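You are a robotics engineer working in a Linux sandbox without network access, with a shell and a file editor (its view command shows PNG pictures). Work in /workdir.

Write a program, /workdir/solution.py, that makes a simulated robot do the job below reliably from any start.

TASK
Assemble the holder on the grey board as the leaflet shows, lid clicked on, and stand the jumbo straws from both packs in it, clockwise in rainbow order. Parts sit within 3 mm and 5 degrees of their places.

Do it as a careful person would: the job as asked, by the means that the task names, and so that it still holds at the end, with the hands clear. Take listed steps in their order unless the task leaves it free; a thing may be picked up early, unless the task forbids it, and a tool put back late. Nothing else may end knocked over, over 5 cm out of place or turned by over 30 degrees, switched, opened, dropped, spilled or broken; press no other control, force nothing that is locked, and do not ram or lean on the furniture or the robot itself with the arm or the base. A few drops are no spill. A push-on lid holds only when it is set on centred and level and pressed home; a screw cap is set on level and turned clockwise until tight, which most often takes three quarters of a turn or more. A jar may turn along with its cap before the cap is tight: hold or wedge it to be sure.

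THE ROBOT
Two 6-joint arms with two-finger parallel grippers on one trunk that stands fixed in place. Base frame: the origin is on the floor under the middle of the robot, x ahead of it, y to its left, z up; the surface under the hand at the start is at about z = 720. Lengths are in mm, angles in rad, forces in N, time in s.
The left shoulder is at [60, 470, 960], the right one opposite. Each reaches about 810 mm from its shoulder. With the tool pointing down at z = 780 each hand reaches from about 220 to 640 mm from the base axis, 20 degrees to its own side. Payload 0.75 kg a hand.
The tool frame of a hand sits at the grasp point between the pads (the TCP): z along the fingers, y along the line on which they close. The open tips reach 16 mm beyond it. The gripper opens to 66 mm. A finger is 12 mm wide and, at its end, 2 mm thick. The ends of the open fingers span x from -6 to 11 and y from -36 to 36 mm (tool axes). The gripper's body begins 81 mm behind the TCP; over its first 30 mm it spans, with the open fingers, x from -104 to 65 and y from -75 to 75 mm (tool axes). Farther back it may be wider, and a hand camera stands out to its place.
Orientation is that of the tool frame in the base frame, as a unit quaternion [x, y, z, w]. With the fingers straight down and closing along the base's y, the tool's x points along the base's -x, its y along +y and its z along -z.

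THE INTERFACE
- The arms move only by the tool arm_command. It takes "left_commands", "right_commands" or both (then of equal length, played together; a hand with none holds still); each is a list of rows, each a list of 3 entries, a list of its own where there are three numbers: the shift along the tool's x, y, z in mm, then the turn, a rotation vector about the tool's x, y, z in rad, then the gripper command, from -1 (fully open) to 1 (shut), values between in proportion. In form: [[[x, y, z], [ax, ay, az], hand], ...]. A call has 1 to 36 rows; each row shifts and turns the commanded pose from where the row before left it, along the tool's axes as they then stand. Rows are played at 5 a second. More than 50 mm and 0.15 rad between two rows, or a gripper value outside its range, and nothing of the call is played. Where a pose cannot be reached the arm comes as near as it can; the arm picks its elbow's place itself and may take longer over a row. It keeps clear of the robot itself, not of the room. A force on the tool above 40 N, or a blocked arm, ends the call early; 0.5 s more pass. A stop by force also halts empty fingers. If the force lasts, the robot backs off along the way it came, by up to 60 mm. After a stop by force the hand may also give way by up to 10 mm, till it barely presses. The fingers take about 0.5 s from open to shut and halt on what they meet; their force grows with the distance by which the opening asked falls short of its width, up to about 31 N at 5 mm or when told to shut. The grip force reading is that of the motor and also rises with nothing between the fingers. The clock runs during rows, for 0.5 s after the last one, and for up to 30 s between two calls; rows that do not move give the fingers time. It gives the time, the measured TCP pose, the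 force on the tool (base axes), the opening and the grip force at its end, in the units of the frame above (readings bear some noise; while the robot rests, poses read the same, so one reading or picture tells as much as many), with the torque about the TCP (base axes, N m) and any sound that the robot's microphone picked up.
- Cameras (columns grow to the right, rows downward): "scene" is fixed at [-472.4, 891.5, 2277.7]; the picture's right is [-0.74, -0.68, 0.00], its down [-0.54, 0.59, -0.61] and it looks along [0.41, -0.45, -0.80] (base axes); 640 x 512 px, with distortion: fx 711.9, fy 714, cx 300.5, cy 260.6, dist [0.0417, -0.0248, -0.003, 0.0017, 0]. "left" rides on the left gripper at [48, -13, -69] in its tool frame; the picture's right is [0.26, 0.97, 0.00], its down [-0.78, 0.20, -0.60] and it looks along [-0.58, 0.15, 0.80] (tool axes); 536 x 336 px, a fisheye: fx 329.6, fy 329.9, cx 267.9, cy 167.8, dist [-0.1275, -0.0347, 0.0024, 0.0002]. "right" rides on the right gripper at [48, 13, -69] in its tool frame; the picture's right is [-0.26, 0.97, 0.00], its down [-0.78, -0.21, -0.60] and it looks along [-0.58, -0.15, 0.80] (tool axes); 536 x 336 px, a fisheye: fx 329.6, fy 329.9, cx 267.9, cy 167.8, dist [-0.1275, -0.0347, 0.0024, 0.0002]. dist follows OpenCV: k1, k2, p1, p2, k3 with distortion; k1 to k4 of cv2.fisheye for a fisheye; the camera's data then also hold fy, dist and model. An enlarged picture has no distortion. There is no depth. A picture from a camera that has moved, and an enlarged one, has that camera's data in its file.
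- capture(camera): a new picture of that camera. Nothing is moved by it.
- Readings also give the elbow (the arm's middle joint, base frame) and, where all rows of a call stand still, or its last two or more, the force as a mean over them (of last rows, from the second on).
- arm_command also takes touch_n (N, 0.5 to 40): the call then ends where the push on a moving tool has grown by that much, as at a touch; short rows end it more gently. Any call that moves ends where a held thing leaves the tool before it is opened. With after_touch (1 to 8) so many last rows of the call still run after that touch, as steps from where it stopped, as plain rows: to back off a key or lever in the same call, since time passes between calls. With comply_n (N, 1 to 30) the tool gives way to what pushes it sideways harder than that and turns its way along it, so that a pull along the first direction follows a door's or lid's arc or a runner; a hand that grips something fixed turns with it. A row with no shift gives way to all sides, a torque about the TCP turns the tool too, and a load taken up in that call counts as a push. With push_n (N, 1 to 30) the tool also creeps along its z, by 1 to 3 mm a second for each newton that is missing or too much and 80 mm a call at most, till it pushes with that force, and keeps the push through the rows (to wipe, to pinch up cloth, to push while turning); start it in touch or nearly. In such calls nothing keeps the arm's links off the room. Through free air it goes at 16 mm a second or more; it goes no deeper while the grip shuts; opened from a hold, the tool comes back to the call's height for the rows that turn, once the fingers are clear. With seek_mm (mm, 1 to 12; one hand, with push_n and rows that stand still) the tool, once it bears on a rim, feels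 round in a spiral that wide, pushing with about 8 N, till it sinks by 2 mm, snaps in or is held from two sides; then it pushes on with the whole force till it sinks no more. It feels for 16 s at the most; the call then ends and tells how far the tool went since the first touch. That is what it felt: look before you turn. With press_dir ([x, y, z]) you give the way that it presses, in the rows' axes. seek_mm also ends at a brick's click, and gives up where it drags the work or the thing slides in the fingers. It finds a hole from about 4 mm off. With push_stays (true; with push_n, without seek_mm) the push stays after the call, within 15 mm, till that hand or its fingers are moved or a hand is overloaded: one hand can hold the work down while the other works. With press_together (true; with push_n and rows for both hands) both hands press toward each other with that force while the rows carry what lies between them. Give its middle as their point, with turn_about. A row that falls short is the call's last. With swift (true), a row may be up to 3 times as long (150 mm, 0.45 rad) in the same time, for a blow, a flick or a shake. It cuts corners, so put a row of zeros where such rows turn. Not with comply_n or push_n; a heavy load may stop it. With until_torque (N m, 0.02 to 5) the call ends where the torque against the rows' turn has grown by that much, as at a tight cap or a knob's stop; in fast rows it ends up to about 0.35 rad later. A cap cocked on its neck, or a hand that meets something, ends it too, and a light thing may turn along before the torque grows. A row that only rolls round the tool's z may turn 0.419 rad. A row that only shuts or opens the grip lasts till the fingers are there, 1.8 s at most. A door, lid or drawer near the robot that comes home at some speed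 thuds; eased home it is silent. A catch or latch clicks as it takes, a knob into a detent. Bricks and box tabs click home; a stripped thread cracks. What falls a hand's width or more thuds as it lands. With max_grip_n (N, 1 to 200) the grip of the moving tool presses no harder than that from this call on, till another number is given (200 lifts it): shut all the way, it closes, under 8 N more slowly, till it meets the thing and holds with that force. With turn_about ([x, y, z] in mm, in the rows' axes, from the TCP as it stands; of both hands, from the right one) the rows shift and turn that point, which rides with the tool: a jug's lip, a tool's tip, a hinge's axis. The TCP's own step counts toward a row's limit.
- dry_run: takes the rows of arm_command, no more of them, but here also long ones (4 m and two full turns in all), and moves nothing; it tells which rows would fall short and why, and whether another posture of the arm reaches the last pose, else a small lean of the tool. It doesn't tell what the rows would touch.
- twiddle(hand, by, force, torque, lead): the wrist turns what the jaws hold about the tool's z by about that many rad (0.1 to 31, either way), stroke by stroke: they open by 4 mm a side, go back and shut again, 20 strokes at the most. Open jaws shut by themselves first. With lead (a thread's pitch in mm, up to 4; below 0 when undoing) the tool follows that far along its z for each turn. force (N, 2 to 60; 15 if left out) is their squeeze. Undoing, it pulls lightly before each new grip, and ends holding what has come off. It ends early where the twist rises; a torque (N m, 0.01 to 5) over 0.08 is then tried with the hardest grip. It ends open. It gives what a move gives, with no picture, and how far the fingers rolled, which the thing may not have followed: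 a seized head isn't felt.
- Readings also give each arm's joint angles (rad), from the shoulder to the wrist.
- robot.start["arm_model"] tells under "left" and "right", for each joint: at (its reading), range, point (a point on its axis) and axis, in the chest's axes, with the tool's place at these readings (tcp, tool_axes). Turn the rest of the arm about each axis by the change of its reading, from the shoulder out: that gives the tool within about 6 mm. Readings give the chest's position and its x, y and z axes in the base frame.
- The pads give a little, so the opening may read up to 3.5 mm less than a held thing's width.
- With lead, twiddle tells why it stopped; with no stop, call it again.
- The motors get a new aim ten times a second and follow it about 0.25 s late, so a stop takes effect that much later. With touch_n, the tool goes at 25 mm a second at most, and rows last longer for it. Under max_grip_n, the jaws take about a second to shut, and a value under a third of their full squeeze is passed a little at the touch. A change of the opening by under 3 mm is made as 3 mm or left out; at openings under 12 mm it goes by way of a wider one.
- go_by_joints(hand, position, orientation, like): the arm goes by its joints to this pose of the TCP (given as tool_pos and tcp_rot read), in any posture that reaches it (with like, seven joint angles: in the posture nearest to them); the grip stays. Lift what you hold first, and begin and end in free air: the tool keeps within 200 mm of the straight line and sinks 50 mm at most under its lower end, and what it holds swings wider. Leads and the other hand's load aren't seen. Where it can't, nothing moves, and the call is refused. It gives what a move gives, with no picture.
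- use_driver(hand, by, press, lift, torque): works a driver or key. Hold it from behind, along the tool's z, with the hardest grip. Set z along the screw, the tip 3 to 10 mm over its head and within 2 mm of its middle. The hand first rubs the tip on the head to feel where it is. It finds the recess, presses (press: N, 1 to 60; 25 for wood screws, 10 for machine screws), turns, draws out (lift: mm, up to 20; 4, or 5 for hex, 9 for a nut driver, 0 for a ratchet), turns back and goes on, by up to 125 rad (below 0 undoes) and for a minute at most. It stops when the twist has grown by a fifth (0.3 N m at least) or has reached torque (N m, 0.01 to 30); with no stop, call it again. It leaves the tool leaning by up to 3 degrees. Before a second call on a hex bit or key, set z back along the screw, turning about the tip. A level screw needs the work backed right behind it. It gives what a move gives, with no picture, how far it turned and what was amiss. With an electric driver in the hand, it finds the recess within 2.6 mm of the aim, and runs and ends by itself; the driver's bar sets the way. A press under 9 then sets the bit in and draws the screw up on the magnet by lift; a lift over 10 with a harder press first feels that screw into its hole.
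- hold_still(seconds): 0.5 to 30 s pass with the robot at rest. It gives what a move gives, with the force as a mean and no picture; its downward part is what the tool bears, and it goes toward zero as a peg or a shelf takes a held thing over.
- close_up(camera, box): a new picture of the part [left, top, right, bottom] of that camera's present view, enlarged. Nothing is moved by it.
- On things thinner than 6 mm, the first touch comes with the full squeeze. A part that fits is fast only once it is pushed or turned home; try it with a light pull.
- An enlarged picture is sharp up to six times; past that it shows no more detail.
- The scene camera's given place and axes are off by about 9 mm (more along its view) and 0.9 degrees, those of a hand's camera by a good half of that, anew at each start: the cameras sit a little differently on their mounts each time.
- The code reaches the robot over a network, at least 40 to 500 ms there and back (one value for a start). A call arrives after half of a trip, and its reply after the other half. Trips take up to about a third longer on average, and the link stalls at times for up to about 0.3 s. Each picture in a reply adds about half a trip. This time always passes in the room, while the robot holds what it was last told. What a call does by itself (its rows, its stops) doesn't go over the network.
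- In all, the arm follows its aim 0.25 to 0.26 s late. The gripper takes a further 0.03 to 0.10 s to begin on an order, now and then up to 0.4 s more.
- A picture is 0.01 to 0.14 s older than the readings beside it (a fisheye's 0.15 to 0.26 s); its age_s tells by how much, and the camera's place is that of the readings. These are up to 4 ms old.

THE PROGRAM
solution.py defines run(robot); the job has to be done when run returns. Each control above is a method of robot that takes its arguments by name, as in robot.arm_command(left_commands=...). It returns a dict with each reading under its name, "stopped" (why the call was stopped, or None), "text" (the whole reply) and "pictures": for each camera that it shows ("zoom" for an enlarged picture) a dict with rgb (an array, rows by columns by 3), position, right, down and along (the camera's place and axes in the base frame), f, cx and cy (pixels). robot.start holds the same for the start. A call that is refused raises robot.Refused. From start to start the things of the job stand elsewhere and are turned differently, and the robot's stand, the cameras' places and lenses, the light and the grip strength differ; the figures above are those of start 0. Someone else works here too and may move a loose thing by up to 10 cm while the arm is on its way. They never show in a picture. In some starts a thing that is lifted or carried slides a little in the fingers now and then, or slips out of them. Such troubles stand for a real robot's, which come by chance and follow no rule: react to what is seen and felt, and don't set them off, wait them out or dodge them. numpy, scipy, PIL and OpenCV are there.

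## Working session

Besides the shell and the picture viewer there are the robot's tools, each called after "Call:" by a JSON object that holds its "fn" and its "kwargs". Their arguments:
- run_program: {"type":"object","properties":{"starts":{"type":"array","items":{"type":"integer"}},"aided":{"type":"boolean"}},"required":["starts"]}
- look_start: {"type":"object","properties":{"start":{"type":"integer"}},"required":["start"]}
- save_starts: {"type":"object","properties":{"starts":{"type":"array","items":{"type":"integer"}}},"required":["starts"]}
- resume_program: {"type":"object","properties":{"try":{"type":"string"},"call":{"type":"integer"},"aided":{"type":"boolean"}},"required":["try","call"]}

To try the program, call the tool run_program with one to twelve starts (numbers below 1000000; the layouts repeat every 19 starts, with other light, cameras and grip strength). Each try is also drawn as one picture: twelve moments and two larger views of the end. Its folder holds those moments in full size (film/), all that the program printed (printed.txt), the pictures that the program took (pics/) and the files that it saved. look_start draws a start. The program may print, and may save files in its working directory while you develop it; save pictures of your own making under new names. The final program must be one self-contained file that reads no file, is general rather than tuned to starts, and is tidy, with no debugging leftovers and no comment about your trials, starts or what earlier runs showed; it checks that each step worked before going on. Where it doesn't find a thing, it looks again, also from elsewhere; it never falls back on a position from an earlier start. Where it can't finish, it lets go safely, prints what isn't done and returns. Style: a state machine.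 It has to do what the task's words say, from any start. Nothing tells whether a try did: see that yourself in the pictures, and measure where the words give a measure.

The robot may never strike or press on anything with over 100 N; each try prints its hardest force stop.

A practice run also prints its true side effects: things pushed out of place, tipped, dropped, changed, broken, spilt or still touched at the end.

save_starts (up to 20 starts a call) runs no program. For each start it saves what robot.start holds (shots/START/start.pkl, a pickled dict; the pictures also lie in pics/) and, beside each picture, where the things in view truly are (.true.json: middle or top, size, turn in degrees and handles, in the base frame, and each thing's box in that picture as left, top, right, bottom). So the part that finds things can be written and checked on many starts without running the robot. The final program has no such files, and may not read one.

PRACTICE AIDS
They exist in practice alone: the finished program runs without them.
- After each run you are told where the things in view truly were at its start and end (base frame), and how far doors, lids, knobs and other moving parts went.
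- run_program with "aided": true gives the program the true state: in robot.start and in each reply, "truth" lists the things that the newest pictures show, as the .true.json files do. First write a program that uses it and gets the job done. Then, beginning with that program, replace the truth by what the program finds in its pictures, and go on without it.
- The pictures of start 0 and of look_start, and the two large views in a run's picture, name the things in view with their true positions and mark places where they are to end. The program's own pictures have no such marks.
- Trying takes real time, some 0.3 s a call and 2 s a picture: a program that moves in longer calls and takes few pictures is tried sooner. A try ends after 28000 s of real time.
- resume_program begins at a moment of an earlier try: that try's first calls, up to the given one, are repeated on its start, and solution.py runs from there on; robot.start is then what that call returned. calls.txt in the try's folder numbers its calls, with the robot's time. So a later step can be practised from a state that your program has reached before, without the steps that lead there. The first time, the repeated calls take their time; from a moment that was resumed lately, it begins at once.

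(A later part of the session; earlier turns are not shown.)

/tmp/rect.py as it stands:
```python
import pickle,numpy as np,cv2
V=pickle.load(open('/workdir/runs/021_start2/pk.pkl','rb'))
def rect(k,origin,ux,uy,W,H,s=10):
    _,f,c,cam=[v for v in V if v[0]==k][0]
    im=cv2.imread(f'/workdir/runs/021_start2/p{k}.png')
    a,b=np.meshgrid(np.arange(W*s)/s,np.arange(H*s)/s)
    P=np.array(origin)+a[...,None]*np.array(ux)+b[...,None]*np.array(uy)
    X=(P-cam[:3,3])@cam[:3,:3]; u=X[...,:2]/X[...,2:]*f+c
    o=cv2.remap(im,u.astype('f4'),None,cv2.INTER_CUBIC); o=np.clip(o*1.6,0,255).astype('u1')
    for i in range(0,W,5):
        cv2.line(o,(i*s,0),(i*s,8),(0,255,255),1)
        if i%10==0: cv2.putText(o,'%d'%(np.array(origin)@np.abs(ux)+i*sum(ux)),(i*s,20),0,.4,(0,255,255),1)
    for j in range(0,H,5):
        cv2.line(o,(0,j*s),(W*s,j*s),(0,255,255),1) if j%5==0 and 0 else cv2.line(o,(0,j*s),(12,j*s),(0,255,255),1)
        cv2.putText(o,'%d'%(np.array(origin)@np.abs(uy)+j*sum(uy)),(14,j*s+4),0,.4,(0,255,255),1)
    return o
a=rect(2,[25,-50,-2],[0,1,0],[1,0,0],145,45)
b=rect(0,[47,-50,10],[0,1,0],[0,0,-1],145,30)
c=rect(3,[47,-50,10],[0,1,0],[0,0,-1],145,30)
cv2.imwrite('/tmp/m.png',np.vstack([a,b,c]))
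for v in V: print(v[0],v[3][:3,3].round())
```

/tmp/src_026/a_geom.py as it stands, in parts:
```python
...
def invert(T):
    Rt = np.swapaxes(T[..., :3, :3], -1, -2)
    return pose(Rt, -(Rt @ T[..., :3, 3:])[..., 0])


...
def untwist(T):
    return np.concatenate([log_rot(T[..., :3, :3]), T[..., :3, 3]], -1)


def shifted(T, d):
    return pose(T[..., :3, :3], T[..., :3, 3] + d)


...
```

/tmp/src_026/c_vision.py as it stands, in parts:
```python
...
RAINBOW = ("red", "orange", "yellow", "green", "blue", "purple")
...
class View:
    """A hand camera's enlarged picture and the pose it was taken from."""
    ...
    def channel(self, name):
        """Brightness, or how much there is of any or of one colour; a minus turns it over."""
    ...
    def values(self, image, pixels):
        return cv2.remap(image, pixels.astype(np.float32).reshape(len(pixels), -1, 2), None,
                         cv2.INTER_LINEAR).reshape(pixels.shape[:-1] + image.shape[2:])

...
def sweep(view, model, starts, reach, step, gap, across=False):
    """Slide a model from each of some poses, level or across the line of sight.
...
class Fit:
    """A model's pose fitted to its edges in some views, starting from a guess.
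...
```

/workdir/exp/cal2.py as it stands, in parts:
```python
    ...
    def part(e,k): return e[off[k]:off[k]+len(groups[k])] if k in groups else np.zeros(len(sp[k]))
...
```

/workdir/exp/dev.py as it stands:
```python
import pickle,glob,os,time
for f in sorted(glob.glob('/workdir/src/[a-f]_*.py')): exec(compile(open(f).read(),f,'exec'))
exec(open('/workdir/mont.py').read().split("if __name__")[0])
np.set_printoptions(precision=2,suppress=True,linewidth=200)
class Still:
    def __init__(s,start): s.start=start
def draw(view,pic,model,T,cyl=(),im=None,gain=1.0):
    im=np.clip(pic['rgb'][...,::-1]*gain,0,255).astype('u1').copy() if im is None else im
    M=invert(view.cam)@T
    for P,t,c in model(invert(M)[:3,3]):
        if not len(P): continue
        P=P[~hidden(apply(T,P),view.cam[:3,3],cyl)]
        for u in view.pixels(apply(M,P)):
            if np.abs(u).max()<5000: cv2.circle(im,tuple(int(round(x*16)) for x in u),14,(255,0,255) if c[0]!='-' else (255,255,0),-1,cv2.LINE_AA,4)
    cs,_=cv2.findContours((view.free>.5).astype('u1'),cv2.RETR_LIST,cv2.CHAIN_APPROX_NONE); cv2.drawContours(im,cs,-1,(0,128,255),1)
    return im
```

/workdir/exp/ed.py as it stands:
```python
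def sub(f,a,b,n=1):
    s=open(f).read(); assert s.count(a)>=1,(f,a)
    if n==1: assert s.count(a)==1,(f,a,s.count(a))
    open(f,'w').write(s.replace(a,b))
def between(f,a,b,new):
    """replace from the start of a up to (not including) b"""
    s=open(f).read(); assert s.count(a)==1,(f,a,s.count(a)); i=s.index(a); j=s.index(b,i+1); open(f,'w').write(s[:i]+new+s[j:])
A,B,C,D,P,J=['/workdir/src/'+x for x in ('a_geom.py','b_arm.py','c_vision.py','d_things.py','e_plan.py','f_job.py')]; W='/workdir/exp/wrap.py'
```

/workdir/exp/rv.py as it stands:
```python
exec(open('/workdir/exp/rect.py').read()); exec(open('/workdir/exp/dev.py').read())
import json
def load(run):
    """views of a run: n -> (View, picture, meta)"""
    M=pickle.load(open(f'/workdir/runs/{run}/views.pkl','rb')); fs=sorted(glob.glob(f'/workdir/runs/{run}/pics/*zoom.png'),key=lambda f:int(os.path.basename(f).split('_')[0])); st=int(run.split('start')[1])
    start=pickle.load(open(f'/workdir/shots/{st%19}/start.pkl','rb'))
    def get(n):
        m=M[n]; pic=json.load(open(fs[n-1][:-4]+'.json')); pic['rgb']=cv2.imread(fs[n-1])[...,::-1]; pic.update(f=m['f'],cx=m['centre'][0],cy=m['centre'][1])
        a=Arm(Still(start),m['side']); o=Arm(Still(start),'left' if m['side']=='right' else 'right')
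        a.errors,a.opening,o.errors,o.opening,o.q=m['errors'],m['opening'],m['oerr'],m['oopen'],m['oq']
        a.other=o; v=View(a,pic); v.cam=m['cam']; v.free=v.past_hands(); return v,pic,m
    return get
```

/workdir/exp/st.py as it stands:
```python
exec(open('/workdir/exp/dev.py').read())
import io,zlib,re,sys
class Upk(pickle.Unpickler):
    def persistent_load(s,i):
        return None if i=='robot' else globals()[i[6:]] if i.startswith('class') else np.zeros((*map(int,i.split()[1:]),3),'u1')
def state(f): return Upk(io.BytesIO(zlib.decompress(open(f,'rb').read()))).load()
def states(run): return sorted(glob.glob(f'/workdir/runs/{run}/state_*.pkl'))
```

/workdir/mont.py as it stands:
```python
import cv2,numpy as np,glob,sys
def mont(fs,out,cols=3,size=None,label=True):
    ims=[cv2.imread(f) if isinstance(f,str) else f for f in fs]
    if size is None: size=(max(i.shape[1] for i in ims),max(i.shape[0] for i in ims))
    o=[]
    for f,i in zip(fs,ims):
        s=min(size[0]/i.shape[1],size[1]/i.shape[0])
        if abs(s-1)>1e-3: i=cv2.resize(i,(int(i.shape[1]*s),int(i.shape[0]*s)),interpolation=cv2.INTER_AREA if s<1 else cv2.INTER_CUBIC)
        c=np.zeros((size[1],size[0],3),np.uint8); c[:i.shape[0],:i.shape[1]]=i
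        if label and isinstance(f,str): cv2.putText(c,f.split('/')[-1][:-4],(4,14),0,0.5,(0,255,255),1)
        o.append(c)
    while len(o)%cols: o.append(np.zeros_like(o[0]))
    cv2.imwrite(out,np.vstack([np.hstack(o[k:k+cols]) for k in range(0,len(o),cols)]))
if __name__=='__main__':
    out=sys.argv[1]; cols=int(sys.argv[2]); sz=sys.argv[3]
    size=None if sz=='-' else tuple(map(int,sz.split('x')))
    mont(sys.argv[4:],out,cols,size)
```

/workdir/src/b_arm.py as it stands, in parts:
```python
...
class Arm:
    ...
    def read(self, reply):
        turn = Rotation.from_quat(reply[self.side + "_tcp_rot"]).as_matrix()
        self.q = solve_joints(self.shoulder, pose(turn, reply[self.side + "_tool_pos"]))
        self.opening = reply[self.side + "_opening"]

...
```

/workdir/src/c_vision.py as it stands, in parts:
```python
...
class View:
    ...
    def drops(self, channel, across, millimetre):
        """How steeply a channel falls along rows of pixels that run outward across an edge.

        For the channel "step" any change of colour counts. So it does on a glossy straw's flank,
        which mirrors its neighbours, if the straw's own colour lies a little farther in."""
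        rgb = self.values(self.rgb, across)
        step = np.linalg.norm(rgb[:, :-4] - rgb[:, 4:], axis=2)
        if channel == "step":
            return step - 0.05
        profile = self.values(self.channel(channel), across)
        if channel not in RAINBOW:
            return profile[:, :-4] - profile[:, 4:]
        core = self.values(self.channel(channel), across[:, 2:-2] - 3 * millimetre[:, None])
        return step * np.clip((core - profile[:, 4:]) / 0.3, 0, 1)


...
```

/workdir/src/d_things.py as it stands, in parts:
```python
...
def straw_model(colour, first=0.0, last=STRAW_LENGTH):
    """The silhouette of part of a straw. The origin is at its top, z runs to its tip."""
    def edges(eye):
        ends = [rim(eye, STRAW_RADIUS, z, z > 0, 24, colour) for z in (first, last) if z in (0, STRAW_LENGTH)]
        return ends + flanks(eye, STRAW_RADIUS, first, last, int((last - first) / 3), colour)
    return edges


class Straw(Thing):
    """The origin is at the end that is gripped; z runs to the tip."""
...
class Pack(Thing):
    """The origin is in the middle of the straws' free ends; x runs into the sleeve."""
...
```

View /tmp/m.png

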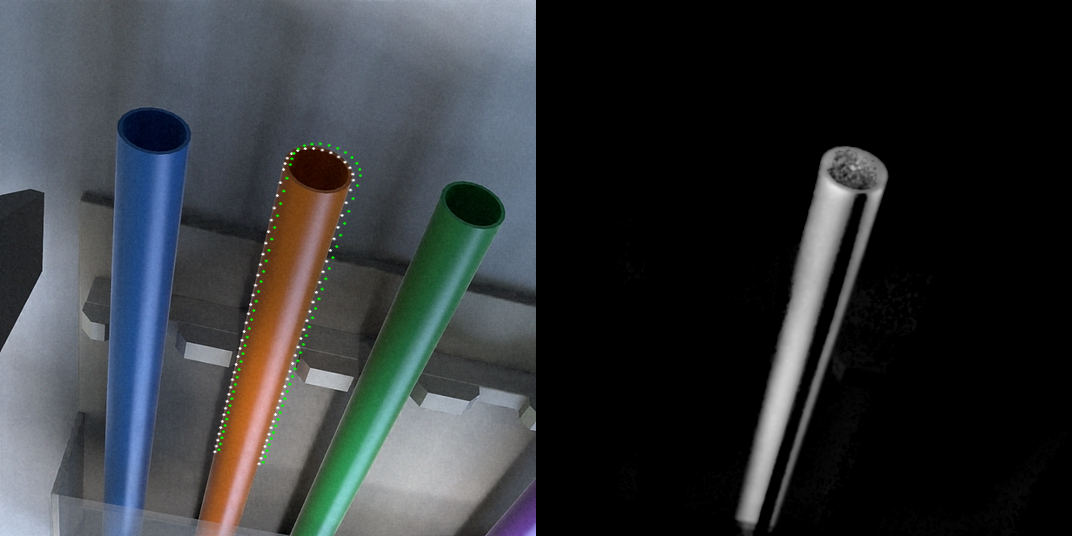

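```bash
cd /workdir; cat > exp/ls2.py <<'E'
exec(open('/workdir/exp/rv.py').read()); exec(open('/workdir/exp/st.py').read())
np.set_printoptions(precision=2,suppress=True,linewidth=200)
def mk(depths):
    def drops(self, channel, across, millimetre):
        rgb = self.values(self.rgb, across)
        step = np.linalg.norm(rgb[:, :-4] - rgb[:, 4:], axis=2)
        if channel == "step": return step - 0.05
        profile = self.values(self.channel(channel), across)
        if channel not in RAINBOW: return profile[:, :-4] - profile[:, 4:]
        core = np.max([self.values(self.channel(channel), across[:, 2:-2] - d * millimetre[:, None]) for d in depths],0)
        return step * np.clip((core - profile[:, 4:]) / 0.3, 0, 1)
    return drops
V=[(3,),(1,3),(1,2,3),(1,3,4.5)]
rows=[]; held=[]
for run in sorted(glob.glob('/workdir/runs/'+sys.argv[1]+'_start*')):
    run=os.path.basename(run); get=load(run); M=pickle.load(open(f'/workdir/runs/{run}/views.pkl','rb'))
    fs=[f for f in states(run) if 'draw_straw' in f]
    if run=='031_start42': fs.append('/workdir/runs/031_start42/state_0330_recover.pkl')
    for f in fs:
        job,name,c=state(f); n=max(k for k in M if M[k]['call']<=c); v,pic,m=get(n); guess=job.part.T; r=[]
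        model=straw_model(job.part.colour,0,100); ends = lambda eye: model(eye)[:1] * 4 + model(eye)[1:]
        start=sweep(v, ends, shifted(guess, np.outer(np.arange(8, -9, -4), guess[:3, 2])), 7.5, 1.5, 2.0)[0]
        for d in V:
            View.drops=mk(d); fit=Fit([v],model,start,(0.05,0.002,0.001,0.3,4,4),reach=4.0); t=untwist(invert(guess)@fit.T)
            r.append([fit.share,t[0]*57.3,t[4],t[5]])
        r=np.array(r); rows.append(r)
        if r[:,0].min()<0.8 or np.ptp(r[:,2])>0.4: print(run,n,job.part.colour,r[:,0],r[:,2],r[:,1])
    for n,m in M.items():
        for name,guesses,reach,spread,cyl in m.get('tracks',[]):
            if 'straw' in name:
                v,pic,m=get(n); s=Straw(name.split()[0],Pack('x')); T=sweep(v,s.edges,guesses,reach,1.2,1.2,across=True)[0]; r=[]
                for d in V:
                    View.drops=mk(d); fit=Fit([v],s.edges,T,spread,cyl,2.0); r.append([fit.share,*(invert(v.cam)@fit.T@[0,0,210,1])[:3]])
                r=np.array(r); u=r[:,1:3]/r[:,3:]*r[0,3]; held.append(np.c_[r[:,0],np.linalg.norm(u-u[0],axis=1)])
                if r[:,0].min()<0.7 or held[-1][:,1].max()>0.4: print(' held',run,n,name[:6],r[:,0],held[-1][:,1])
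rows=np.array(rows); held=np.array(held)
print(len(rows),np.percentile(rows[:,:,0],[0,2,10,50],axis=0)); print(len(held),np.percentile(held[:,:,0],[0,2,10,50],axis=0),np.percentile(held[:,:,1],[50,90,99,100],axis=0))
E
(timeout 560 python exp/ls2.py 031 > /tmp/a.txt 2>&1 &  timeout 560 python exp/ls2.py 026 > /tmp/b.txt 2>&1; wait); tail -50 /tmp/a.txt; tail -50 /tmp/b.txt
```

```text
 held 031_start21 122 blue s [0.94 0.94 0.94 0.95] [0.   0.1  0.19 1.07]
 held 031_start21 134 blue s [0.92 0.92 0.92 0.93] [0.   0.   0.   0.45]
 held 031_start21 144 purple [0.94 0.99 0.98 1.  ] [ 0.    9.65 10.69  7.74]
 held 031_start22 61 red st [0.96 0.96 0.96 0.96] [0.   0.   0.   0.51]
 held 031_start22 129 blue s [0.95 0.96 0.96 0.96] [0.   1.29 0.95 1.48]
031_start26 102 green [0.68 0.68 0.67 0.71] [-0.08 -0.02 -0.04 -0.02] [-0.15 -0.13 -0.13 -0.13]
 held 031_start26 150 purple [0.99 0.97 0.99 0.99] [0.   0.34 0.49 0.31]
031_start33 86 yellow [0.82 0.8  0.8  0.81] [0.   0.   0.   0.01] [-0.08 -0.08 -0.08 -0.09]
 held 031_start34 122 blue s [0.9 0.9 0.9 0.9] [0.   0.31 0.59 1.01]
 held 031_start34 131 blue s [0.85 0.83 0.82 0.81] [0.   0.13 0.02 2.48]
031_start37 50 red [0.84 0.78 0.78 0.78] [-0.   -0.01 -0.   -0.01] [-0.13 -0.14 -0.14 -0.14]
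031_start37 105 green [0.8  0.72 0.72 0.75] [ 0.01 -0.04 -0.05 -0.03] [-0.03 -0.15 -0.17 -0.14]
 held 031_start37 91 yellow [0.93 0.96 0.96 0.97] [0.   0.15 0.15 0.5 ]
 held 031_start37 125 blue s [0.97 0.98 0.98 0.96] [0.   1.16 0.97 0.71]
 held 031_start37 143 purple [0.95 0.97 0.96 0.96] [0.   3.62 4.3  4.09]
031_start42 48 red [0.73 0.76 0.77 0.8 ] [0.02 0.01 0.02 0.  ] [-0.12 -0.12 -0.12 -0.13]
031_start42 66 orange [0.43 0.99 0.99 0.99] [0.16 0.26 0.26 0.27] [-1.51  0.06  0.06  0.06]
031_start44 132 blue [0.77 0.81 0.81 0.78] [ 0.  0.  0. -0.] [0.16 0.16 0.16 0.15]
 held 031_start44 108 green  [0.92 0.92 0.92 0.91] [0.   0.01 0.03 1.04]
 held 031_start44 126 blue s [0.9  0.9  0.87 0.87] [0.   0.14 0.12 0.46]
031_start48 80 orange [0.8 0.8 0.8 0.8] [0.01 0.02 0.02 0.02] [-0.12 -0.11 -0.11 -0.11]
031_start48 134 blue [0.78 0.77 0.77 0.76] [-0.01 -0.01 -0.01  0.01] [-0.03 -0.03 -0.03 -0.02]
 held 031_start48 61 red st [0.94 0.94 0.94 0.9 ] [0.   0.   0.   1.91]
 held 031_start48 109 green  [0.9  0.93 0.93 0.93] [0.   0.6  0.11 0.47]
031_start49 49 red [0.78 0.77 0.77 0.78] [ 0.02 -0.   -0.   -0.  ] [0.05 0.03 0.03 0.05]
031_start49 106 green [0.78 0.78 0.7  0.78] [-0.07 -0.09 -0.03 -0.07] [0.15 0.12 0.01 0.14]
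031_start51 102 yellow [0.8  0.8  0.8  0.77] [ 0.  0.  0. -0.] [-0.15 -0.15 -0.15 -0.17]
 held 031_start51 130 blue s [1. 1. 1. 1.] [0.   0.8  0.77 0.89]
 held 031_start51 142 blue s [0.92 0.92 0.92 0.94] [0.   0.   0.   3.62]
 held 031_start54 109 green  [0.98 0.99 0.99 0.97] [0.   0.09 0.03 0.94]
 held 031_start54 144 purple [1.   1.   0.99 0.99] [0.   0.06 1.03 0.54]
136 [[0.43 0.68 0.67 0.71]
 [0.76 0.77 0.76 0.77]
 [0.82 0.82 0.83 0.82]
 [0.94 0.94 0.94 0.94]]
332 [[0.73 0.74 0.74 0.76]
 [0.85 0.84 0.84 0.85]
 [0.9  0.9  0.91 0.91]
 [0.98 0.99 0.98 0.98]] [[ 0.    0.    0.    0.01]
 [ 0.    0.03  0.03  0.09]
 [ 0.    1.05  0.96  2.31]
 [ 0.    9.65 10.69  7.74]]
 held 026_start23 106 orange [0.05 0.07 0.06 0.06] [0.   7.02 4.4  4.6 ]
 held 026_start23 107 orange [0.14 0.23 0.24 0.23] [ 0.   28.21 29.28 27.33]
 held 026_start23 108 orange [0.21 0.24 0.23 0.21] [0.   0.43 0.51 0.32]
 held 026_start23 109 orange [0.17 0.23 0.22 0.24] [ 0.   23.85 13.77 24.56]
 held 026_start23 110 orange [0.17 0.29 0.28 0.28] [0.   0.89 0.92 0.79]
 held 026_start23 111 orange [0.14 0.19 0.19 0.19] [0.   0.4  0.37 0.39]
 held 026_start23 112 orange [0.13 0.25 0.2  0.27] [ 0.   24.94 15.99 23.75]
 held 026_start23 113 orange [0.12 0.15 0.16 0.17] [0.   1.5  1.56 1.55]
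026_start25 110 green [0.77 0.77 0.78 0.76] [ 0.   -0.01 -0.06 -0.02] [ 0.08  0.04 -0.04  0.04]
026_start25 141 blue [0.8  0.8  0.81 0.82] [ 0.   -0.   -0.01  0.  ] [ 0.   -0.01 -0.02 -0.01]
026_start27 118 blue [0.89 0.82 0.8  0.82] [-0. -0. -0. -0.] [-0.    0.02  0.02  0.02]
 held 026_start27 121 blue s [0.89 0.89 0.89 0.88] [0.   0.   0.01 1.36]
026_start28 100 green [0.68 0.87 0.89 0.87] [-0.02 -0.11 -0.11 -0.11] [ 0.51 -0.01 -0.02 -0.01]
 held 026_start28 120 blue s [0.93 0.93 0.92 0.92] [0.   0.   0.02 0.42]
026_start29 103 green [0.73 0.87 0.89 0.89] [-0.   -0.02 -0.02 -0.03] [0.05 0.01 0.02 0.01]
 held 026_start29 61 red st [0.93 0.93 0.93 0.96] [ 0.    0.    0.   15.72]
 held 026_start29 129 blue s [0.97 0.96 0.94 0.96] [0.   0.06 0.49 0.3 ]
026_start30 106 green [0.89 0.89 0.78 0.89] [-0.02 -0.02 -0.01 -0.02] [-0.04 -0.04 -0.03 -0.03]
026_start30 128 blue [0.86 0.82 0.8  0.81] [0.01 0.02 0.02 0.02] [-0.05 -0.04 -0.02 -0.03]
026_start30 145 purple [0.76 0.73 0.73 0.73] [0.02 0.02 0.03 0.02] [-0.04 -0.05 -0.03 -0.05]
 held 026_start30 130 blue s [0.94 0.94 0.94 0.94] [0.   0.   0.37 2.71]
 held 026_start30 131 blue s [0.94 0.94 0.94 0.89] [0.   0.07 0.06 5.65]
026_start31 48 red [0.73 0.73 0.73 0.76] [ 0.01  0.01  0.01 -0.  ] [0.02 0.02 0.02 0.02]
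026_start31 56 red [0.67 0.67 0.67 0.68] [ 0.01  0.01  0.01 -0.01] [0.47 0.47 0.47 0.44]
026_start31 156 purple [0.8  0.81 0.81 0.8 ] [-0.   -0.   -0.    0.01] [-0.17 -0.17 -0.17 -0.16]
 held 026_start31 92 yellow [0.86 0.81 0.82 0.82] [0.   0.69 0.68 0.68]
 held 026_start31 111 green  [0.84 0.8  0.81 0.81] [0.   0.71 0.22 0.31]
 held 026_start32 55 red st [0.49 0.52 0.5  0.52] [0.   0.11 0.08 0.21]
 held 026_start32 56 red st [0.66 0.66 0.67 0.64] [0.   0.   0.04 0.04]
 held 026_start32 57 red st [0.44 0.44 0.45 0.49] [0.   0.02 0.41 0.07]
 held 026_start32 58 red st [0.51 0.53 0.51 0.48] [0.   1.   0.94 1.44]
 held 026_start32 59 red st [0.69 0.69 0.69 0.64] [0.   0.   0.   0.03]
 held 026_start32 60 red st [0.48 0.48 0.48 0.41] [0.   0.   0.   1.81]
 held 026_start32 62 red st [0.54 0.54 0.53 0.48] [0.   0.   0.   0.03]
 held 026_start32 64 red st [0.58 0.54 0.57 0.43] [0.   0.09 0.04 0.2 ]
 held 026_start32 65 red st [0.4  0.41 0.42 0.45] [0.   1.05 0.26 0.81]
026_start35 48 red [0.79 0.83 0.83 0.82] [0.11 0.09 0.09 0.09] [0.1  0.09 0.09 0.09]
026_start35 106 green [0.85 0.64 0.65 0.64] [-0.01 -0.08 -0.07 -0.08] [0.43 0.3  0.31 0.3 ]
 held 026_start36 139 purple [0.97 1.   0.99 0.99] [0.   8.96 7.97 7.89]
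124 [[0.61 0.64 0.65 0.64]
 [0.71 0.73 0.73 0.75]
 [0.81 0.81 0.81 0.82]
 [0.91 0.92 0.92 0.92]]
416 [[0.04 0.06 0.05 0.06]
 [0.12 0.19 0.18 0.19]
 [0.21 0.29 0.3  0.28]
 [0.98 0.98 0.98 0.98]] [[ 0.    0.    0.    0.01]
 [ 0.    0.28  0.25  0.37]
 [ 0.   18.46 15.66 23.05]
 [ 0.   28.21 29.28 30.56]]
```

```bash
cd /workdir; python - <<'E'
exec(open('exp/ed.py').read())
sub(C,'''        core = self.values(self.channel(channel), across[:, 2:-2] - 3 * millimetre[:, None])
''','''        core = np.maximum(*(self.values(self.channel(channel), across[:, 2:-2] - depth * millimetre[:, None])
                            for depth in (1, 3)))    # a highlight may lie at either depth
''')
E
python mont.py /tmp/m.png 3 536x536 runs/031_start21/o14{3,4,5}.jpg runs/031_start37/o14{2,3}.jpg runs/026_start36/o139.jpg; grep -n "v14[2-6]\|v\[14[2-6]" runs/031_start21/log.txt | cut -c1-170;  grep -n "v14[1-5]\|v\[14[1-5]" runs/031_start37/log.txt | cut -c1-170
```

```text
578:[838]   v142 right left pack: no sweep hit
579:[841]   v143 right left pack: ok share 0.97 n 89 at [482.2 308.8 736.4] off [-0.1  0.1  0.2 47.2  1.2 -0.6]
583:[849]   v144 right track lid: ok share 0.76 n 120 at [482.5  70.4 846.7] off [-0.2  0.1  0.3  0.6  0.8  0.2] 0.2s
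584:[849]   v144 right track purple straw o: ok share 0.94 n 117 at [ 505.2  116.2 1095.8] off [-0.4  0.5 -0.   4.4  2.3 -6. ] 0.1s
585:[852]   v145 right track lid: ok share 0.93 n 128 at [481.6  70.4 847.5] off [ 0.  -0.2  0.3 -0.  -0.9  1. ] 0.2s
586:[852]   v145 right track purple straw o: ok share 1.00 n 91 at [ 508.4  111.7 1086.7] off [ 0.7  0.6 -0.  -2.2  4.4  4. ] 0.1s
587:[852]   fit/fuse v[144, 145] share 0.98 n 200 off [-0.  -0.  -0.  -0.1 -0.1  2.1] doubt 0.57
588:[855]   v146 right track lid: ok share 0.77 n 111 at [481.7  71.4 845.9] off [ 0.  -0.  -1.  -1.1 -0.7 -0.6] 0.2s
589:[855]   v146 right track purple straw o: ok share 1.00 n 124 at [ 501.3  115.4 1090.2] off [-0.1 -0.4  0.   2.6 -1.5  1.5] 0.1s
590:[855]   fit/fuse v[144, 145, 146] share 0.98 n 324 off [ 0.   0.1  0.  -0.2 -0.   0.9] doubt 0.27
566:[810]   v141 right left pack: no sweep hit
567:[813]   v142 right left pack: ok share 0.98 n 83 at [328.8 375.7 736.9] off [ 0.   0.  -1.6 45.  -2.2 -0.1]
571:[820]   v143 right track lid: ok share 0.82 n 127 at [325.6  89.8 847. ] off [ 0.1  0.1 -0.9  0.   0.8  0.5] 0.2s
572:[820]   v143 right track purple straw o: ok share 0.97 n 109 at [ 353.   132.6 1091.7] off [ 0.2 -0.8 -0.   2.9  3.3 -0.9] 0.1s
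573:[823]   v144 right track lid: ok share 0.91 n 142 at [324.6  90.5 846. ] off [ 0.  -0.1  0.5 -0.8 -1.  -0.5] 0.2s
574:[823]   v144 right track purple straw o: ok share 1.00 n 125 at [ 362.8  121.8 1083.9] off [ 3.7  3.3 -0.  -8.7 12.6  8.2] 0.1s
575:[823]   fit/fuse v[143, 144] share 0.94 n 218 off [ 0.  -0.1 -0.   0.3  0.1  0.3] doubt 0.56
576:[826]   v145 right track lid: ok share 0.91 n 127 at [325.5  89.5 846.9] off [ 0.1  0.   0.   0.3 -0.1  0.4] 0.2s
577:[826]   v145 right track purple straw o: ok share 0.88 n 84 at [ 358.3  134.  1100. ] off [ 2.1 -1.4  0.   4.8  8.7 -5.4] 0.1s
578:[826]   fit/fuse v[143, 144, 145] share 0.94 n 310 off [ 0.  -0.1 -0.   0.2  0.1  0.8] doubt 0.42
```

View /tmp/m.png

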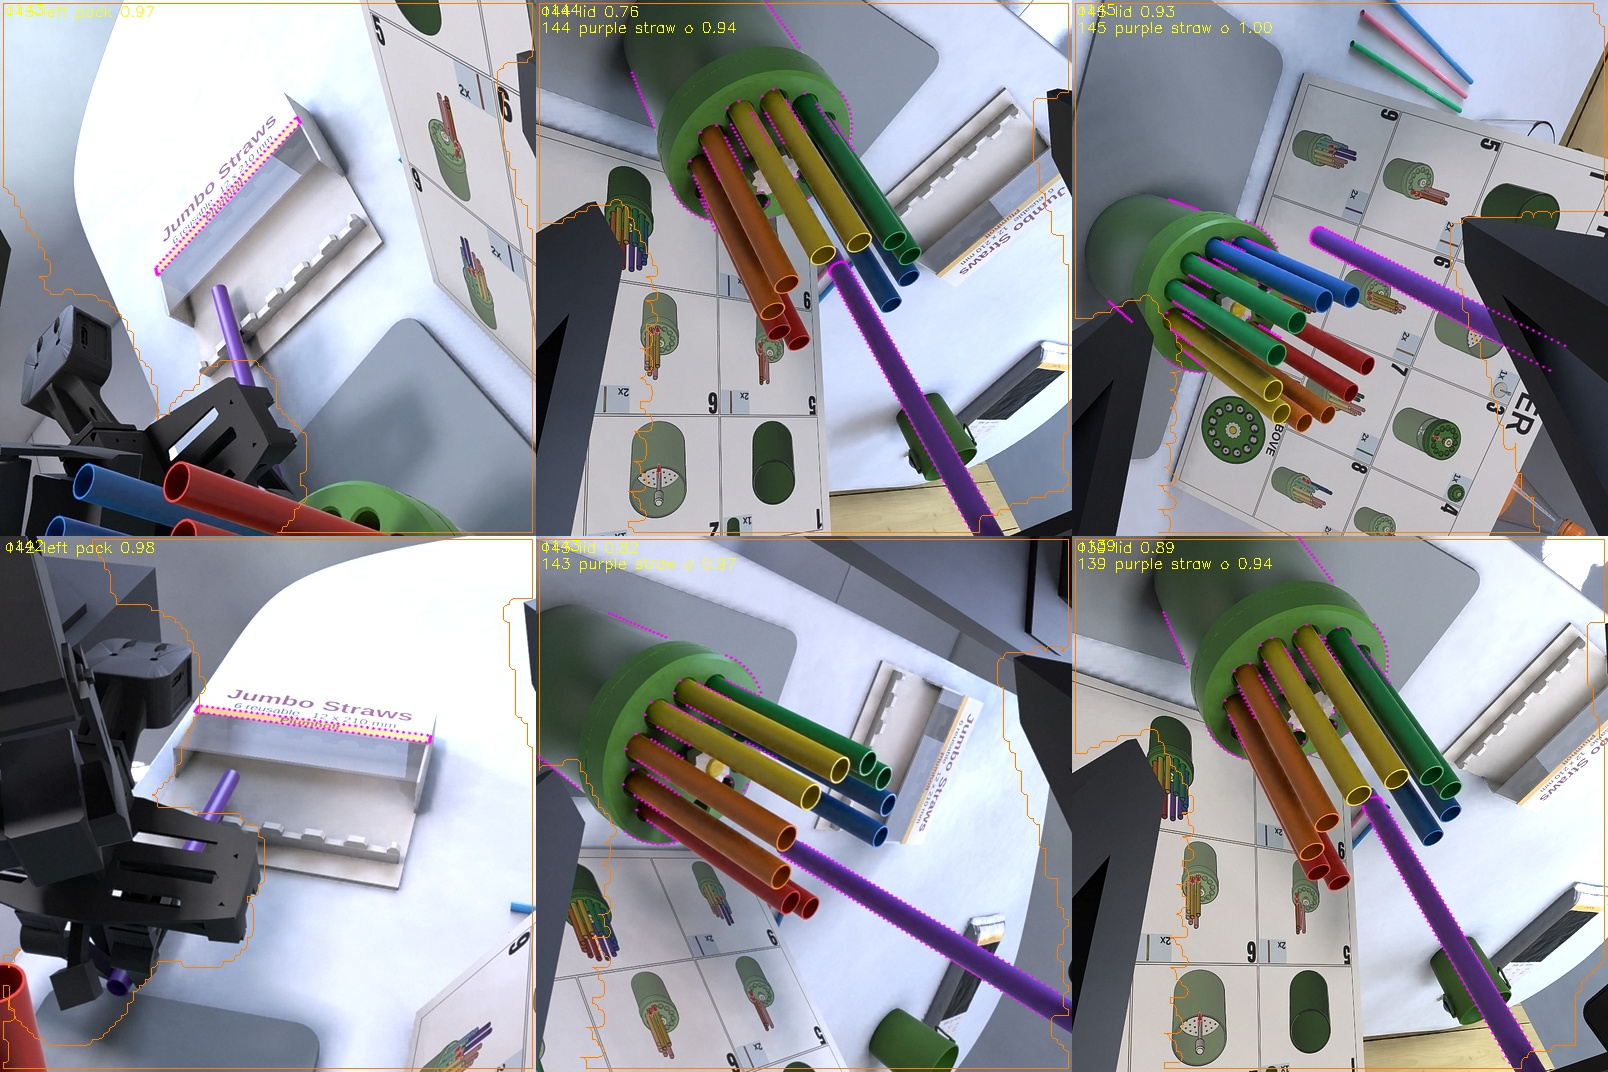

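```bash
cd /workdir; grep -h "stayed" runs/031_start*/log.txt | awk '{print $3}' | sort | uniq -c; grep "stayed [23]" runs/031_start*/log.txt | cut -c1-120; grep -h "stayed" runs/031_start*/log.txt | grep -v None | sed 's/.*\[\(.*\)\]$/\1/' | python -c "
import sys,numpy as np
a=np.array([list(map(float,l.split())) for l in sys.stdin]); print(np.percentile(a,[0,5,50,95,100],axis=0).round(1))"; grep -n -B14 -A12 "sticks" runs/031_start51/log.txt | cut -c1-170
```

```text
     86 1
     45 2
      4 3
runs/031_start21/log.txt:[287]   stayed 2 [ 0.  -0.1 -0.5 -0.9  2.1  0.6]
runs/031_start21/log.txt:[472]   stayed 2 [-0.1 -0.4  0.3  0.1  0.1 -0.5]
runs/031_start21/log.txt:[642]   stayed 2 [ 0.3 -0.5 -0.1  0.3  0.7 -1.4]
runs/031_start21/log.txt:[843]   stayed 2 [-0.1  0.1  0.2  2.2  1.2 -0.6]
runs/031_start22/log.txt:[276]   stayed 2 [-0.2 -0.2 -0.3 -1.  -1.5  2.1]
runs/031_start22/log.txt:[474]   stayed 2 [-0.  -0.4 -0.3  1.   1.3 -0.9]
runs/031_start22/log.txt:[549]   stayed 3 [-0.3 -0.1 -0.3 -2.9  0.5  1.3]
runs/031_start22/log.txt:[653]   stayed 2 [-0.2 -0.3 -0.  -1.   0.1  0.2]
runs/031_start22/log.txt:[761]   stayed 2 [-0.2 -0.3 -0.1 -1.3  0.6  0.3]
runs/031_start22/log.txt:[815]   stayed 2 [-0.  -0.  -0.2  2.4  1.6 -0.1]
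runs/031_start26/log.txt:[280]   stayed 2 [ 0.1 -0.3 -0.9 -0.5 -1.5 -0.7]
runs/031_start26/log.txt:[455]   stayed 2 [-0.1 -0.2  0.9  1.4 -0.  -1.1]
runs/031_start26/log.txt:[627]   stayed 2 [ 0.1 -0.3 -1.  -1.2 -1.2 -0.3]
runs/031_start26/log.txt:[874]   stayed 2 [ 0.   0.  -1.  -0.4 -1.9 -0. ]
runs/031_start33/log.txt:[278]   stayed 3 [ 0.1 -0.3 -0.6  0.1  0.1 -0.3]
runs/031_start33/log.txt:[480]   stayed 2 [-0.2 -0.5  0.2  2.2  1.5  1.6]
runs/031_start33/log.txt:[859]   stayed 2 [ 0.  -0.   1.1  3.4  0.5  0.6]
runs/031_start34/log.txt:[279]   stayed 2 [ 0.  -0.2 -0.5 -0.8 -1.1 -1. ]
runs/031_start34/log.txt:[494]   stayed 2 [-0.1 -0.2  0.4 -0.   3.1 -0.4]
runs/031_start34/log.txt:[816]   stayed 2 [ 0.   0.   0.5  2.4  3.2 -0.3]
runs/031_start37/log.txt:[292]   stayed 2 [ 0.2 -0.2  1.1 -1.4  2.2 -0.5]
runs/031_start37/log.txt:[477]   stayed 2 [-0.1 -0.4 -1.1  0.9 -3.8 -1.3]
runs/031_start37/log.txt:[814]   stayed 2 [ 0.   0.  -1.6 -0.  -2.2 -0.1]
runs/031_start44/log.txt:[301]   stayed 2 [-0.1 -0.1  1.4 -0.7  1.8 -1.3]
runs/031_start44/log.txt:[440]   stayed 2 [-0.4 -0.1  0.5 -3.4  2.2  0. ]
runs/031_start44/log.txt:[608]   stayed 2 [-0.1 -0.  -0.9  1.4 -2.7 -2.6]
runs/031_start44/log.txt:[668]   stayed 2 [-0.1 -0.3  1.1 -0.2  1.6 -1.6]
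runs/031_start44/log.txt:[778]   stayed 2 [-0.2 -0.2  1.2 -0.8  2.3 -1.2]
runs/031_start44/log.txt:[839]   stayed 2 [-0.1  0.1 -1.4 -1.8 -2.  -1.1]
runs/031_start48/log.txt:[223]   stayed 2 [ 0.1 -0.   1.4  1.8  5.   0.9]
runs/031_start48/log.txt:[279]   stayed 3 [ 0.  -0.3 -1.3  1.  -2.8 -0.2]
runs/031_start48/log.txt:[474]   stayed 2 [ 0.1 -0.2  1.4  0.1  3.8  0.7]
runs/031_start48/log.txt:[531]   stayed 2 [ 0.  -0.5 -1.1 -0.9 -4.4 -0. ]
runs/031_start48/log.txt:[696]   stayed 3 [-0.   0.   0.9  1.5  6.3 -0. ]
runs/031_start48/log.txt:[803]   stayed 2 [-0.1  0.   1.2  1.6  5.1 -0.3]
runs/031_start49/log.txt:[278]   stayed 2 [ 0.1 -0.2 -0.1 -1.1  1.8 -0.1]
runs/031_start49/log.txt:[492]   stayed 2 [-0.1 -0.1  0.  -0.3 -2.4  1.3]
runs/031_start49/log.txt:[552]   stayed 2 [ 0.  -0.2  0.  -0.8  1.8 -1. ]
runs/031_start49/log.txt:[769]   stayed 2 [-0.1 -0.3 -0.6 -1.6  3.8  0.8]
runs/031_start49/log.txt:[824]   stayed 2 [-0.   0.   0.3  2.4 -1.9 -0.1]
runs/031_start51/log.txt:[233]   stayed 2 [ 0.2 -0.3 -0.   0.8  0.1  0.7]
runs/031_start51/log.txt:[315]   stayed 2 [-0.4 -0.2 -0.3 -0.7  3.1 -0.7]
runs/031_start51/log.txt:[546]   stayed 2 [ 0.1 -0.3 -0.1  0.6 -1.3 -0.2]
runs/031_start51/log.txt:[724]   stayed 2 [-0.1  0.3 -0.3 -2.5  5.7  2.2]
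runs/031_start51/log.txt:[938]   stayed 2 [ 0.  -0.1 -0.2  1.3 -0.5  0.6]
runs/031_start54/log.txt:[270]   stayed 2 [ 0.  -0.1  0.3 -2.4  2.3  0.5]
runs/031_start54/log.txt:[492]   stayed 2 [-0.2 -0.1 -0.3  1.2 -3.3 -0.6]
runs/031_start54/log.txt:[546]   stayed 2 [-0.  -0.6  0.6 -1.4  1.7 -1.7]
runs/031_start54/log.txt:[827]   stayed 2 [-0.1  0.1 -0.3  2.8 -2.8 -1. ]
[[ -0.7  -0.6  -4.5 -64.   -4.7  -5.9]
 [ -0.3  -0.4  -1.1  -2.4  -3.3  -1.6]
 [  0.    0.    0.   -0.2   0.2   0. ]
 [  0.3   0.3   1.3   4.8   5.    2.2]
 [  0.6   0.9   2.    9.2  12.8   2.9]]
556-[829]   settle True in 0: [ 0.6 -1.5 -0.6] -> [ 0.6 -1.5 -0.6]
557-[831]   settle True in 1: [1.2 1.2 0.1] -> [-0.8 -0.  -0.2]
558-[832] == draw_straw blue straw of the right pack t=1540
559-[834]   settle True in 1: [2.1 0.9 1.6] -> [-0.2 -0.5  0. ]
560-[835]   settle True in 0: [-0.5  1.2 -0.8] -> [-0.5  1.2 -0.8]
561-[836]   settle True in 0: [-0.4  1.2 -0.3] -> [-0.4  1.2 -0.3]
562-[837]   settle True in 0: [ 0.6  0.8 -0.3] -> [ 0.6  0.8 -0.3]
563-[838]   settle True in 0: [0.6 0.9 0.8] -> [0.6 0.9 0.8]
564-[842]   v137 left right pack: ok share 0.99 n 95 at [ 505.6 -158.2  737.5] off [ -0.1   0.   -4.5 -19.   12.8   0.5]
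565-[844]   stayed 1 [ -0.1   0.   -4.5 -64.   12.8   0.5]
566-[846]   settle True in 1: [1.8 1.6 2.3] -> [-0.8 -0.3 -0.9]
567-[849]   settle True in 2: [1.5 2.  1.5] -> [0.3 0.1 0.5]
568-[850]   settle True in 0: [1.9 0.5 1.3] -> [1.9 0.5 1.3]
569-[851]   settle True in 0: [-0.4  0.1 -0.2] -> [-0.4  0.1 -0.2]
570:[851]   SETBACK the blue straw of the right pack sticks in it
571-[851] == recover blue straw of the right pack t=1587
572-[855] == choose blue straw of the right pack t=1592
573-[855] == grip_straw blue straw of the right pack t=1592
574-[858]   v138 right right pack: ok share 1.00 n 217 at [ 501.8 -224.8  735.5] off [-0.6 -0.   1.5  0.3 -4.8 -1.5]
575-[858]   fit/lying_straw v[138] share 1.00 n 79 off [ 0.1 -0.   0.  -0.   0.2 -1. ]
576-[861]   fit/lying_straw v[139] share 0.90 n 71 off [ 0.  -0.  -0.  -0.1  0.1  0.2]
577-[863]   settle True in 0: [0.6 1.2 0.6] -> [0.6 1.2 0.6]
578-[864]   settle True in 0: [ 0.1  0.8 -0.7] -> [ 0.1  0.8 -0.7]
579-[865]   settle True in 0: [ 0.9 -0.7  0.5] -> [ 0.9 -0.7  0.5]
580-[866] == draw_straw blue straw of the right pack t=1606
581-[868]   settle True in 1: [-1.1 -0.2  1.9] -> [-0.5  0.4 -0.1]
582-[870]   settle True in 1: [ 0.7  0.4 -2.3] -> [1.4 1.1 0.3]
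```

```bash
cd /workdir; cat src/b_arm.py
```

```text
# -------------------------------------------------------------------- arms

FULL_OPENING = 66.0
# An arm's reading errors: joint offsets, give per N m of load, camera turn and camera shift.
ERROR_SPREAD = np.array([0.02, 0.02, 0.02, 0.04, 0.04, 0.04] + [4e-4, 6e-4, 6e-4, 3e-3, 3e-3, 1e-4]
                        + [0.007] * 3 + [4.0] * 3)
# How far a joint trails its command: per N m of load, and to either side by friction.
SAG = np.array([0, 2.1, 1.1, 10, 10, 0]) * 1e-3
DRAG = np.array([2.2, 2.0, 2.0, 1.3, 2.2, 1.2]) * 1e-3
DRAG_PER_LOAD = np.array([0, 1.25, 1.2, 3.0, 0, 0]) * 1e-3
SOFTNESS = np.array([3.7, 3.7, 3.7, 12, 12, 12]) * 1e-3    # rad per N m that a joint presses with


class Setback(Exception):
    """A step did not work out."""


def camera_pose(picture):
    u, _, vt = np.linalg.svd(np.array([picture["right"], picture["down"], picture["along"]]).T)
    return pose(u @ vt, picture["position"])


def hand_balls(sign, opening):
    """Balls (x, y, z, radius in the tool frame) that fill the fingers, the hand and its camera."""
    back, across, side = grid([2, 9, 17, 26, 37, 49, 62], [-1, 0, 1], [-1, 1])
    half, radius = np.minimum(6 + 0.39 * back, 30), np.minimum(1 + 0.18 * back, 12)
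    fingers = np.c_[across * (half - radius), side * (opening / 2 + radius), 16 - back, radius]
    rail = np.stack(grid([-15, 15], np.linspace(-62, 62, 7), [-86], [16]), -1)
    wrist = np.stack(grid([0], [0], [-115, -145, -175, -205], [36]), -1)
    return np.r_[fingers, rail, wrist, [[51, -13 * sign, -80, 21], [-58, 0, -118, 32], [-86, 0, -118, 32]]]


class Arm:
    """One arm: true poses from its readings, and moves that allow for sag and friction."""

    def __init__(self, robot, side):
        start = robot.start
        self.robot, self.side, self.sign = robot, side, 1 if side == "left" else -1
        self.shoulder = np.add(start["arm_model"][side]["point"][1], start["chest position"])
        self.errors = np.zeros(len(ERROR_SPREAD))
        self.read(start)
        self.lens = start["pictures"][side]
        self.mount = invert(chain(self.shoulder, self.q)[0]) @ camera_pose(self.lens)
        # The commanded joint angles, the side to which friction holds each joint back,
        # and what the joints trailed by beyond that.
        self.aim, self.lean, self.spare = self.q.copy(), np.zeros(6), np.zeros(6)
        self.other, self.jaws, self.heard = None, -1.0, ""
        self.held, self.hold = None, None    # the part in the fingers, and its pose in the tool frame

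    def read(self, reply):
        turn = Rotation.from_quat(reply[self.side + "_tcp_rot"]).as_matrix()
        self.q = solve_joints(self.shoulder, pose(turn, reply[self.side + "_tool_pos"]))
        self.opening = reply[self.side + "_opening"]

    def call(self, control, **arguments):
        """Use a control of the robot. Both arms are read anew, since their joints creep."""
        reply = getattr(self.robot, control)(**arguments)
        self.read(reply)
        self.other.read(reply)
        self.heard += str(reply.get("heard") or "")
        return reply

    def tool(self, q=None, errors=None):
        """The true tool pose at the joint readings q (by default the present ones)."""
        q, e = self.q if q is None else q, self.errors if errors is None else errors
        return chain(self.shoulder, q + e[..., :6] + e[..., 6:12] * gravity_load(q))[0]

    def eye(self, errors=None):
        """The camera's true pose in the tool frame."""
        return self.mount @ twist((self.errors if errors is None else errors)[..., 12:])

    def joints_for(self, T):
        """The joint readings at which the tool truly is at T; NaN where it cannot be."""
        q = solve_joints(self.shoulder, T)
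        q = q - self.errors[:6] - self.errors[6:12] * gravity_load(q)
        return np.where(((q > WORK_LOW) & (q < WORK_HIGH)).all(-1, keepdims=True), q, np.nan)

    @staticmethod
    def strain(q):
        """0 where there is ample room to work round these joint readings, 1 at the limits."""
        room = np.minimum(q - WORK_LOW, WORK_HIGH - q) / np.array([0.2, 0.2, 0.4, 0.3, 0.35, 0.2])
        return np.nan_to_num(np.maximum(1 - room.min(-1), 0), nan=np.inf)

    def balls(self, q, opening=None, loaded=True):
        """Middles and radii of balls that fill the arm and what it holds."""
        balls = hand_balls(self.sign, self.opening if opening is None else opening)
        if loaded and self.held:
            balls = np.r_[balls, np.c_[apply(self.hold, self.held.balls[:, :3]), self.held.balls[:, 3]]]
        T, _, places = chain(self.shoulder, q + self.errors[:6])
        shares = np.array([[0.5, 0.5, 0], [0.25, 0.75, 0]] + [[0, 1 - s, s] for s in np.linspace(0, 0.9, 7)])
        links = shares @ places[..., 1:4, :]
        return np.concatenate([apply(T, balls[:, :3]), links], -2), np.r_[balls[:, 3], np.full(len(shares), 42)]

    def behind_fingers(self, rays):
        """Which rays, given in the camera's frame, meet the hand's own fingers."""
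        eye = self.eye()
        rays, blocked = rays @ eye[:3, :3].T, np.zeros(rays.shape[:-1], bool)
        for z in np.linspace(-50, 18, 18):
            p = eye[:3, 3] + rays * ((z - eye[2, 3]) / np.maximum(rays[..., 2:], 1e-3))
            taper, out = 0.39 * (18 - z), np.abs(p[..., 1]) - self.opening / 2
            blocked |= (np.abs(p[..., 0]) < 7 + taper) & (out > -1.5) & (out < 4 + taper)
        return blocked

    @staticmethod
    def lag(q, lean):
        load = gravity_load(q)
        return lean * (DRAG + DRAG_PER_LOAD * np.abs(load)) - SAG * load

    def send(self, rows, **options):
        for first in range(0, len(rows), 36):
            stopped = self.call("arm_command", **{self.side + "_commands": rows[first:first + 36]},
                                **options)["stopped"]
            if stopped:
                self.take_up_aim()
                self.other.take_up_aim()
                raise Setback(f"the {self.side} arm {stopped}")

    def rows_to(self, aims, pace):
        """Rows through these commanded joint angles, at most pace mm each."""
        rows, last = [], chain(self.shoulder, self.aim)[0]
        for T in chain(self.shoulder, np.asarray(aims))[0]:
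            for step in blend(last, T, pace, 0.14):
                x = untwist(invert(last) @ step)
                rows.append([x[3:].tolist(), x[:3].tolist(), self.jaws])
                last = step
        self.aim = np.array(aims[-1])
        return rows

    def follow(self, path):
        """Go through joint readings; small steps build on the lag that the last move left."""
        if not np.isfinite(path).all():
            raise Setback(f"a pose is out of the {self.side} arm's reach")
        aims, last = [], self.q
        for q in path:
            self.lean = np.clip(self.lean + (q - last) / 0.002, -1, 1)
            self.spare = self.spare * np.exp(-np.abs(q - last).max() / 0.3)
            aims.append(q + self.lag(q, self.lean) + self.spare)
            last = q
        self.send(self.rows_to(aims, 45.0))
        self.spare = self.aim - self.q - self.lag(self.q, self.lean)

    def line(self, T, pace=10.0):
        """Move the tool to T along a straight line, by pace mm a row."""
        self.follow(self.joints_for(blend(self.tool(), T, pace)))

    def press(self, newtons):
        """Press down by so much more, and no harder to any side."""
        T, axes, places = chain(self.shoulder, self.q)
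        torques = (np.cross(T[:3, 3] - places, -1e-3 * newtons * UP) * axes).sum(-1)
        self.send(self.rows_to([self.aim + SOFTNESS * torques], 3.0))

    def settle(self, target, point=(0, 0, 0), within=(0.6, 0.6, 0.6), tries=8):
        """Shift the tool until one of its points is at target; True if it got there."""
        for _ in range(tries):
            T = self.tool()
            miss = target - apply(T, point)
            if (np.abs(miss) < within).all():
                return True
            self.line(shifted(T, np.where(np.abs(miss) > np.divide(within, 2), miss, 0)))
        return bool((np.abs(target - apply(self.tool(), point)) < within).all())

    def take_up_aim(self):
        """Aim at where the arm is by an absolute command, so that rows build on a known pose."""
        self.lean, self.spare = np.zeros(6), np.zeros(6)
        self.aim = self.q + self.lag(self.q, self.lean)
        T = chain(self.shoulder, self.aim)[0]
        self.call("go_by_joints", hand=self.side, position=T[:3, 3].tolist(),
                  orientation=Rotation.from_matrix(T[:3, :3]).as_quat().tolist())

    def set_jaws(self, width, rows=3, **options):
        self.jaws = 1 - 2 * width / FULL_OPENING
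        self.send([[[0, 0, 0], [0, 0, 0], self.jaws]] * rows, **options)

    def grips(self, part):
        return abs(self.opening - part.width + 1) < 4.5

    def look(self, points, margin=8):
        """An enlarged picture of the part of the hand camera's view that holds these points."""
        X = apply(invert(self.tool() @ self.eye()), points)
        off_axis = np.minimum(np.arctan2(np.hypot(X[:, 0], X[:, 1]), X[:, 2]), 1.0)
        radius = off_axis * np.polyval([*self.lens["dist"][::-1], 1], off_axis ** 2)
        pixels = unit(X[:, :2]) * (self.lens["f"] * radius)[:, None] + [self.lens["cx"], self.lens["cy"]]
        size = np.array(self.lens["rgb"].shape[1::-1])
        low, high = np.clip(pixels.min(0) - margin, 0, size), np.clip(pixels.max(0) + margin, 0, size)
        side = int(np.clip((high - low).max(), 80, size[1]))
        corner = np.clip((low + high - side) / 2, 0, size - side).astype(int)
        self.call("hold_still", seconds=0.8)    # pictures are a little older than their readings
        reply = self.robot.close_up(camera=self.side, box=[*corner.tolist(), *(corner + side).tolist()])
        return View(self, reply["pictures"]["zoom"])
```

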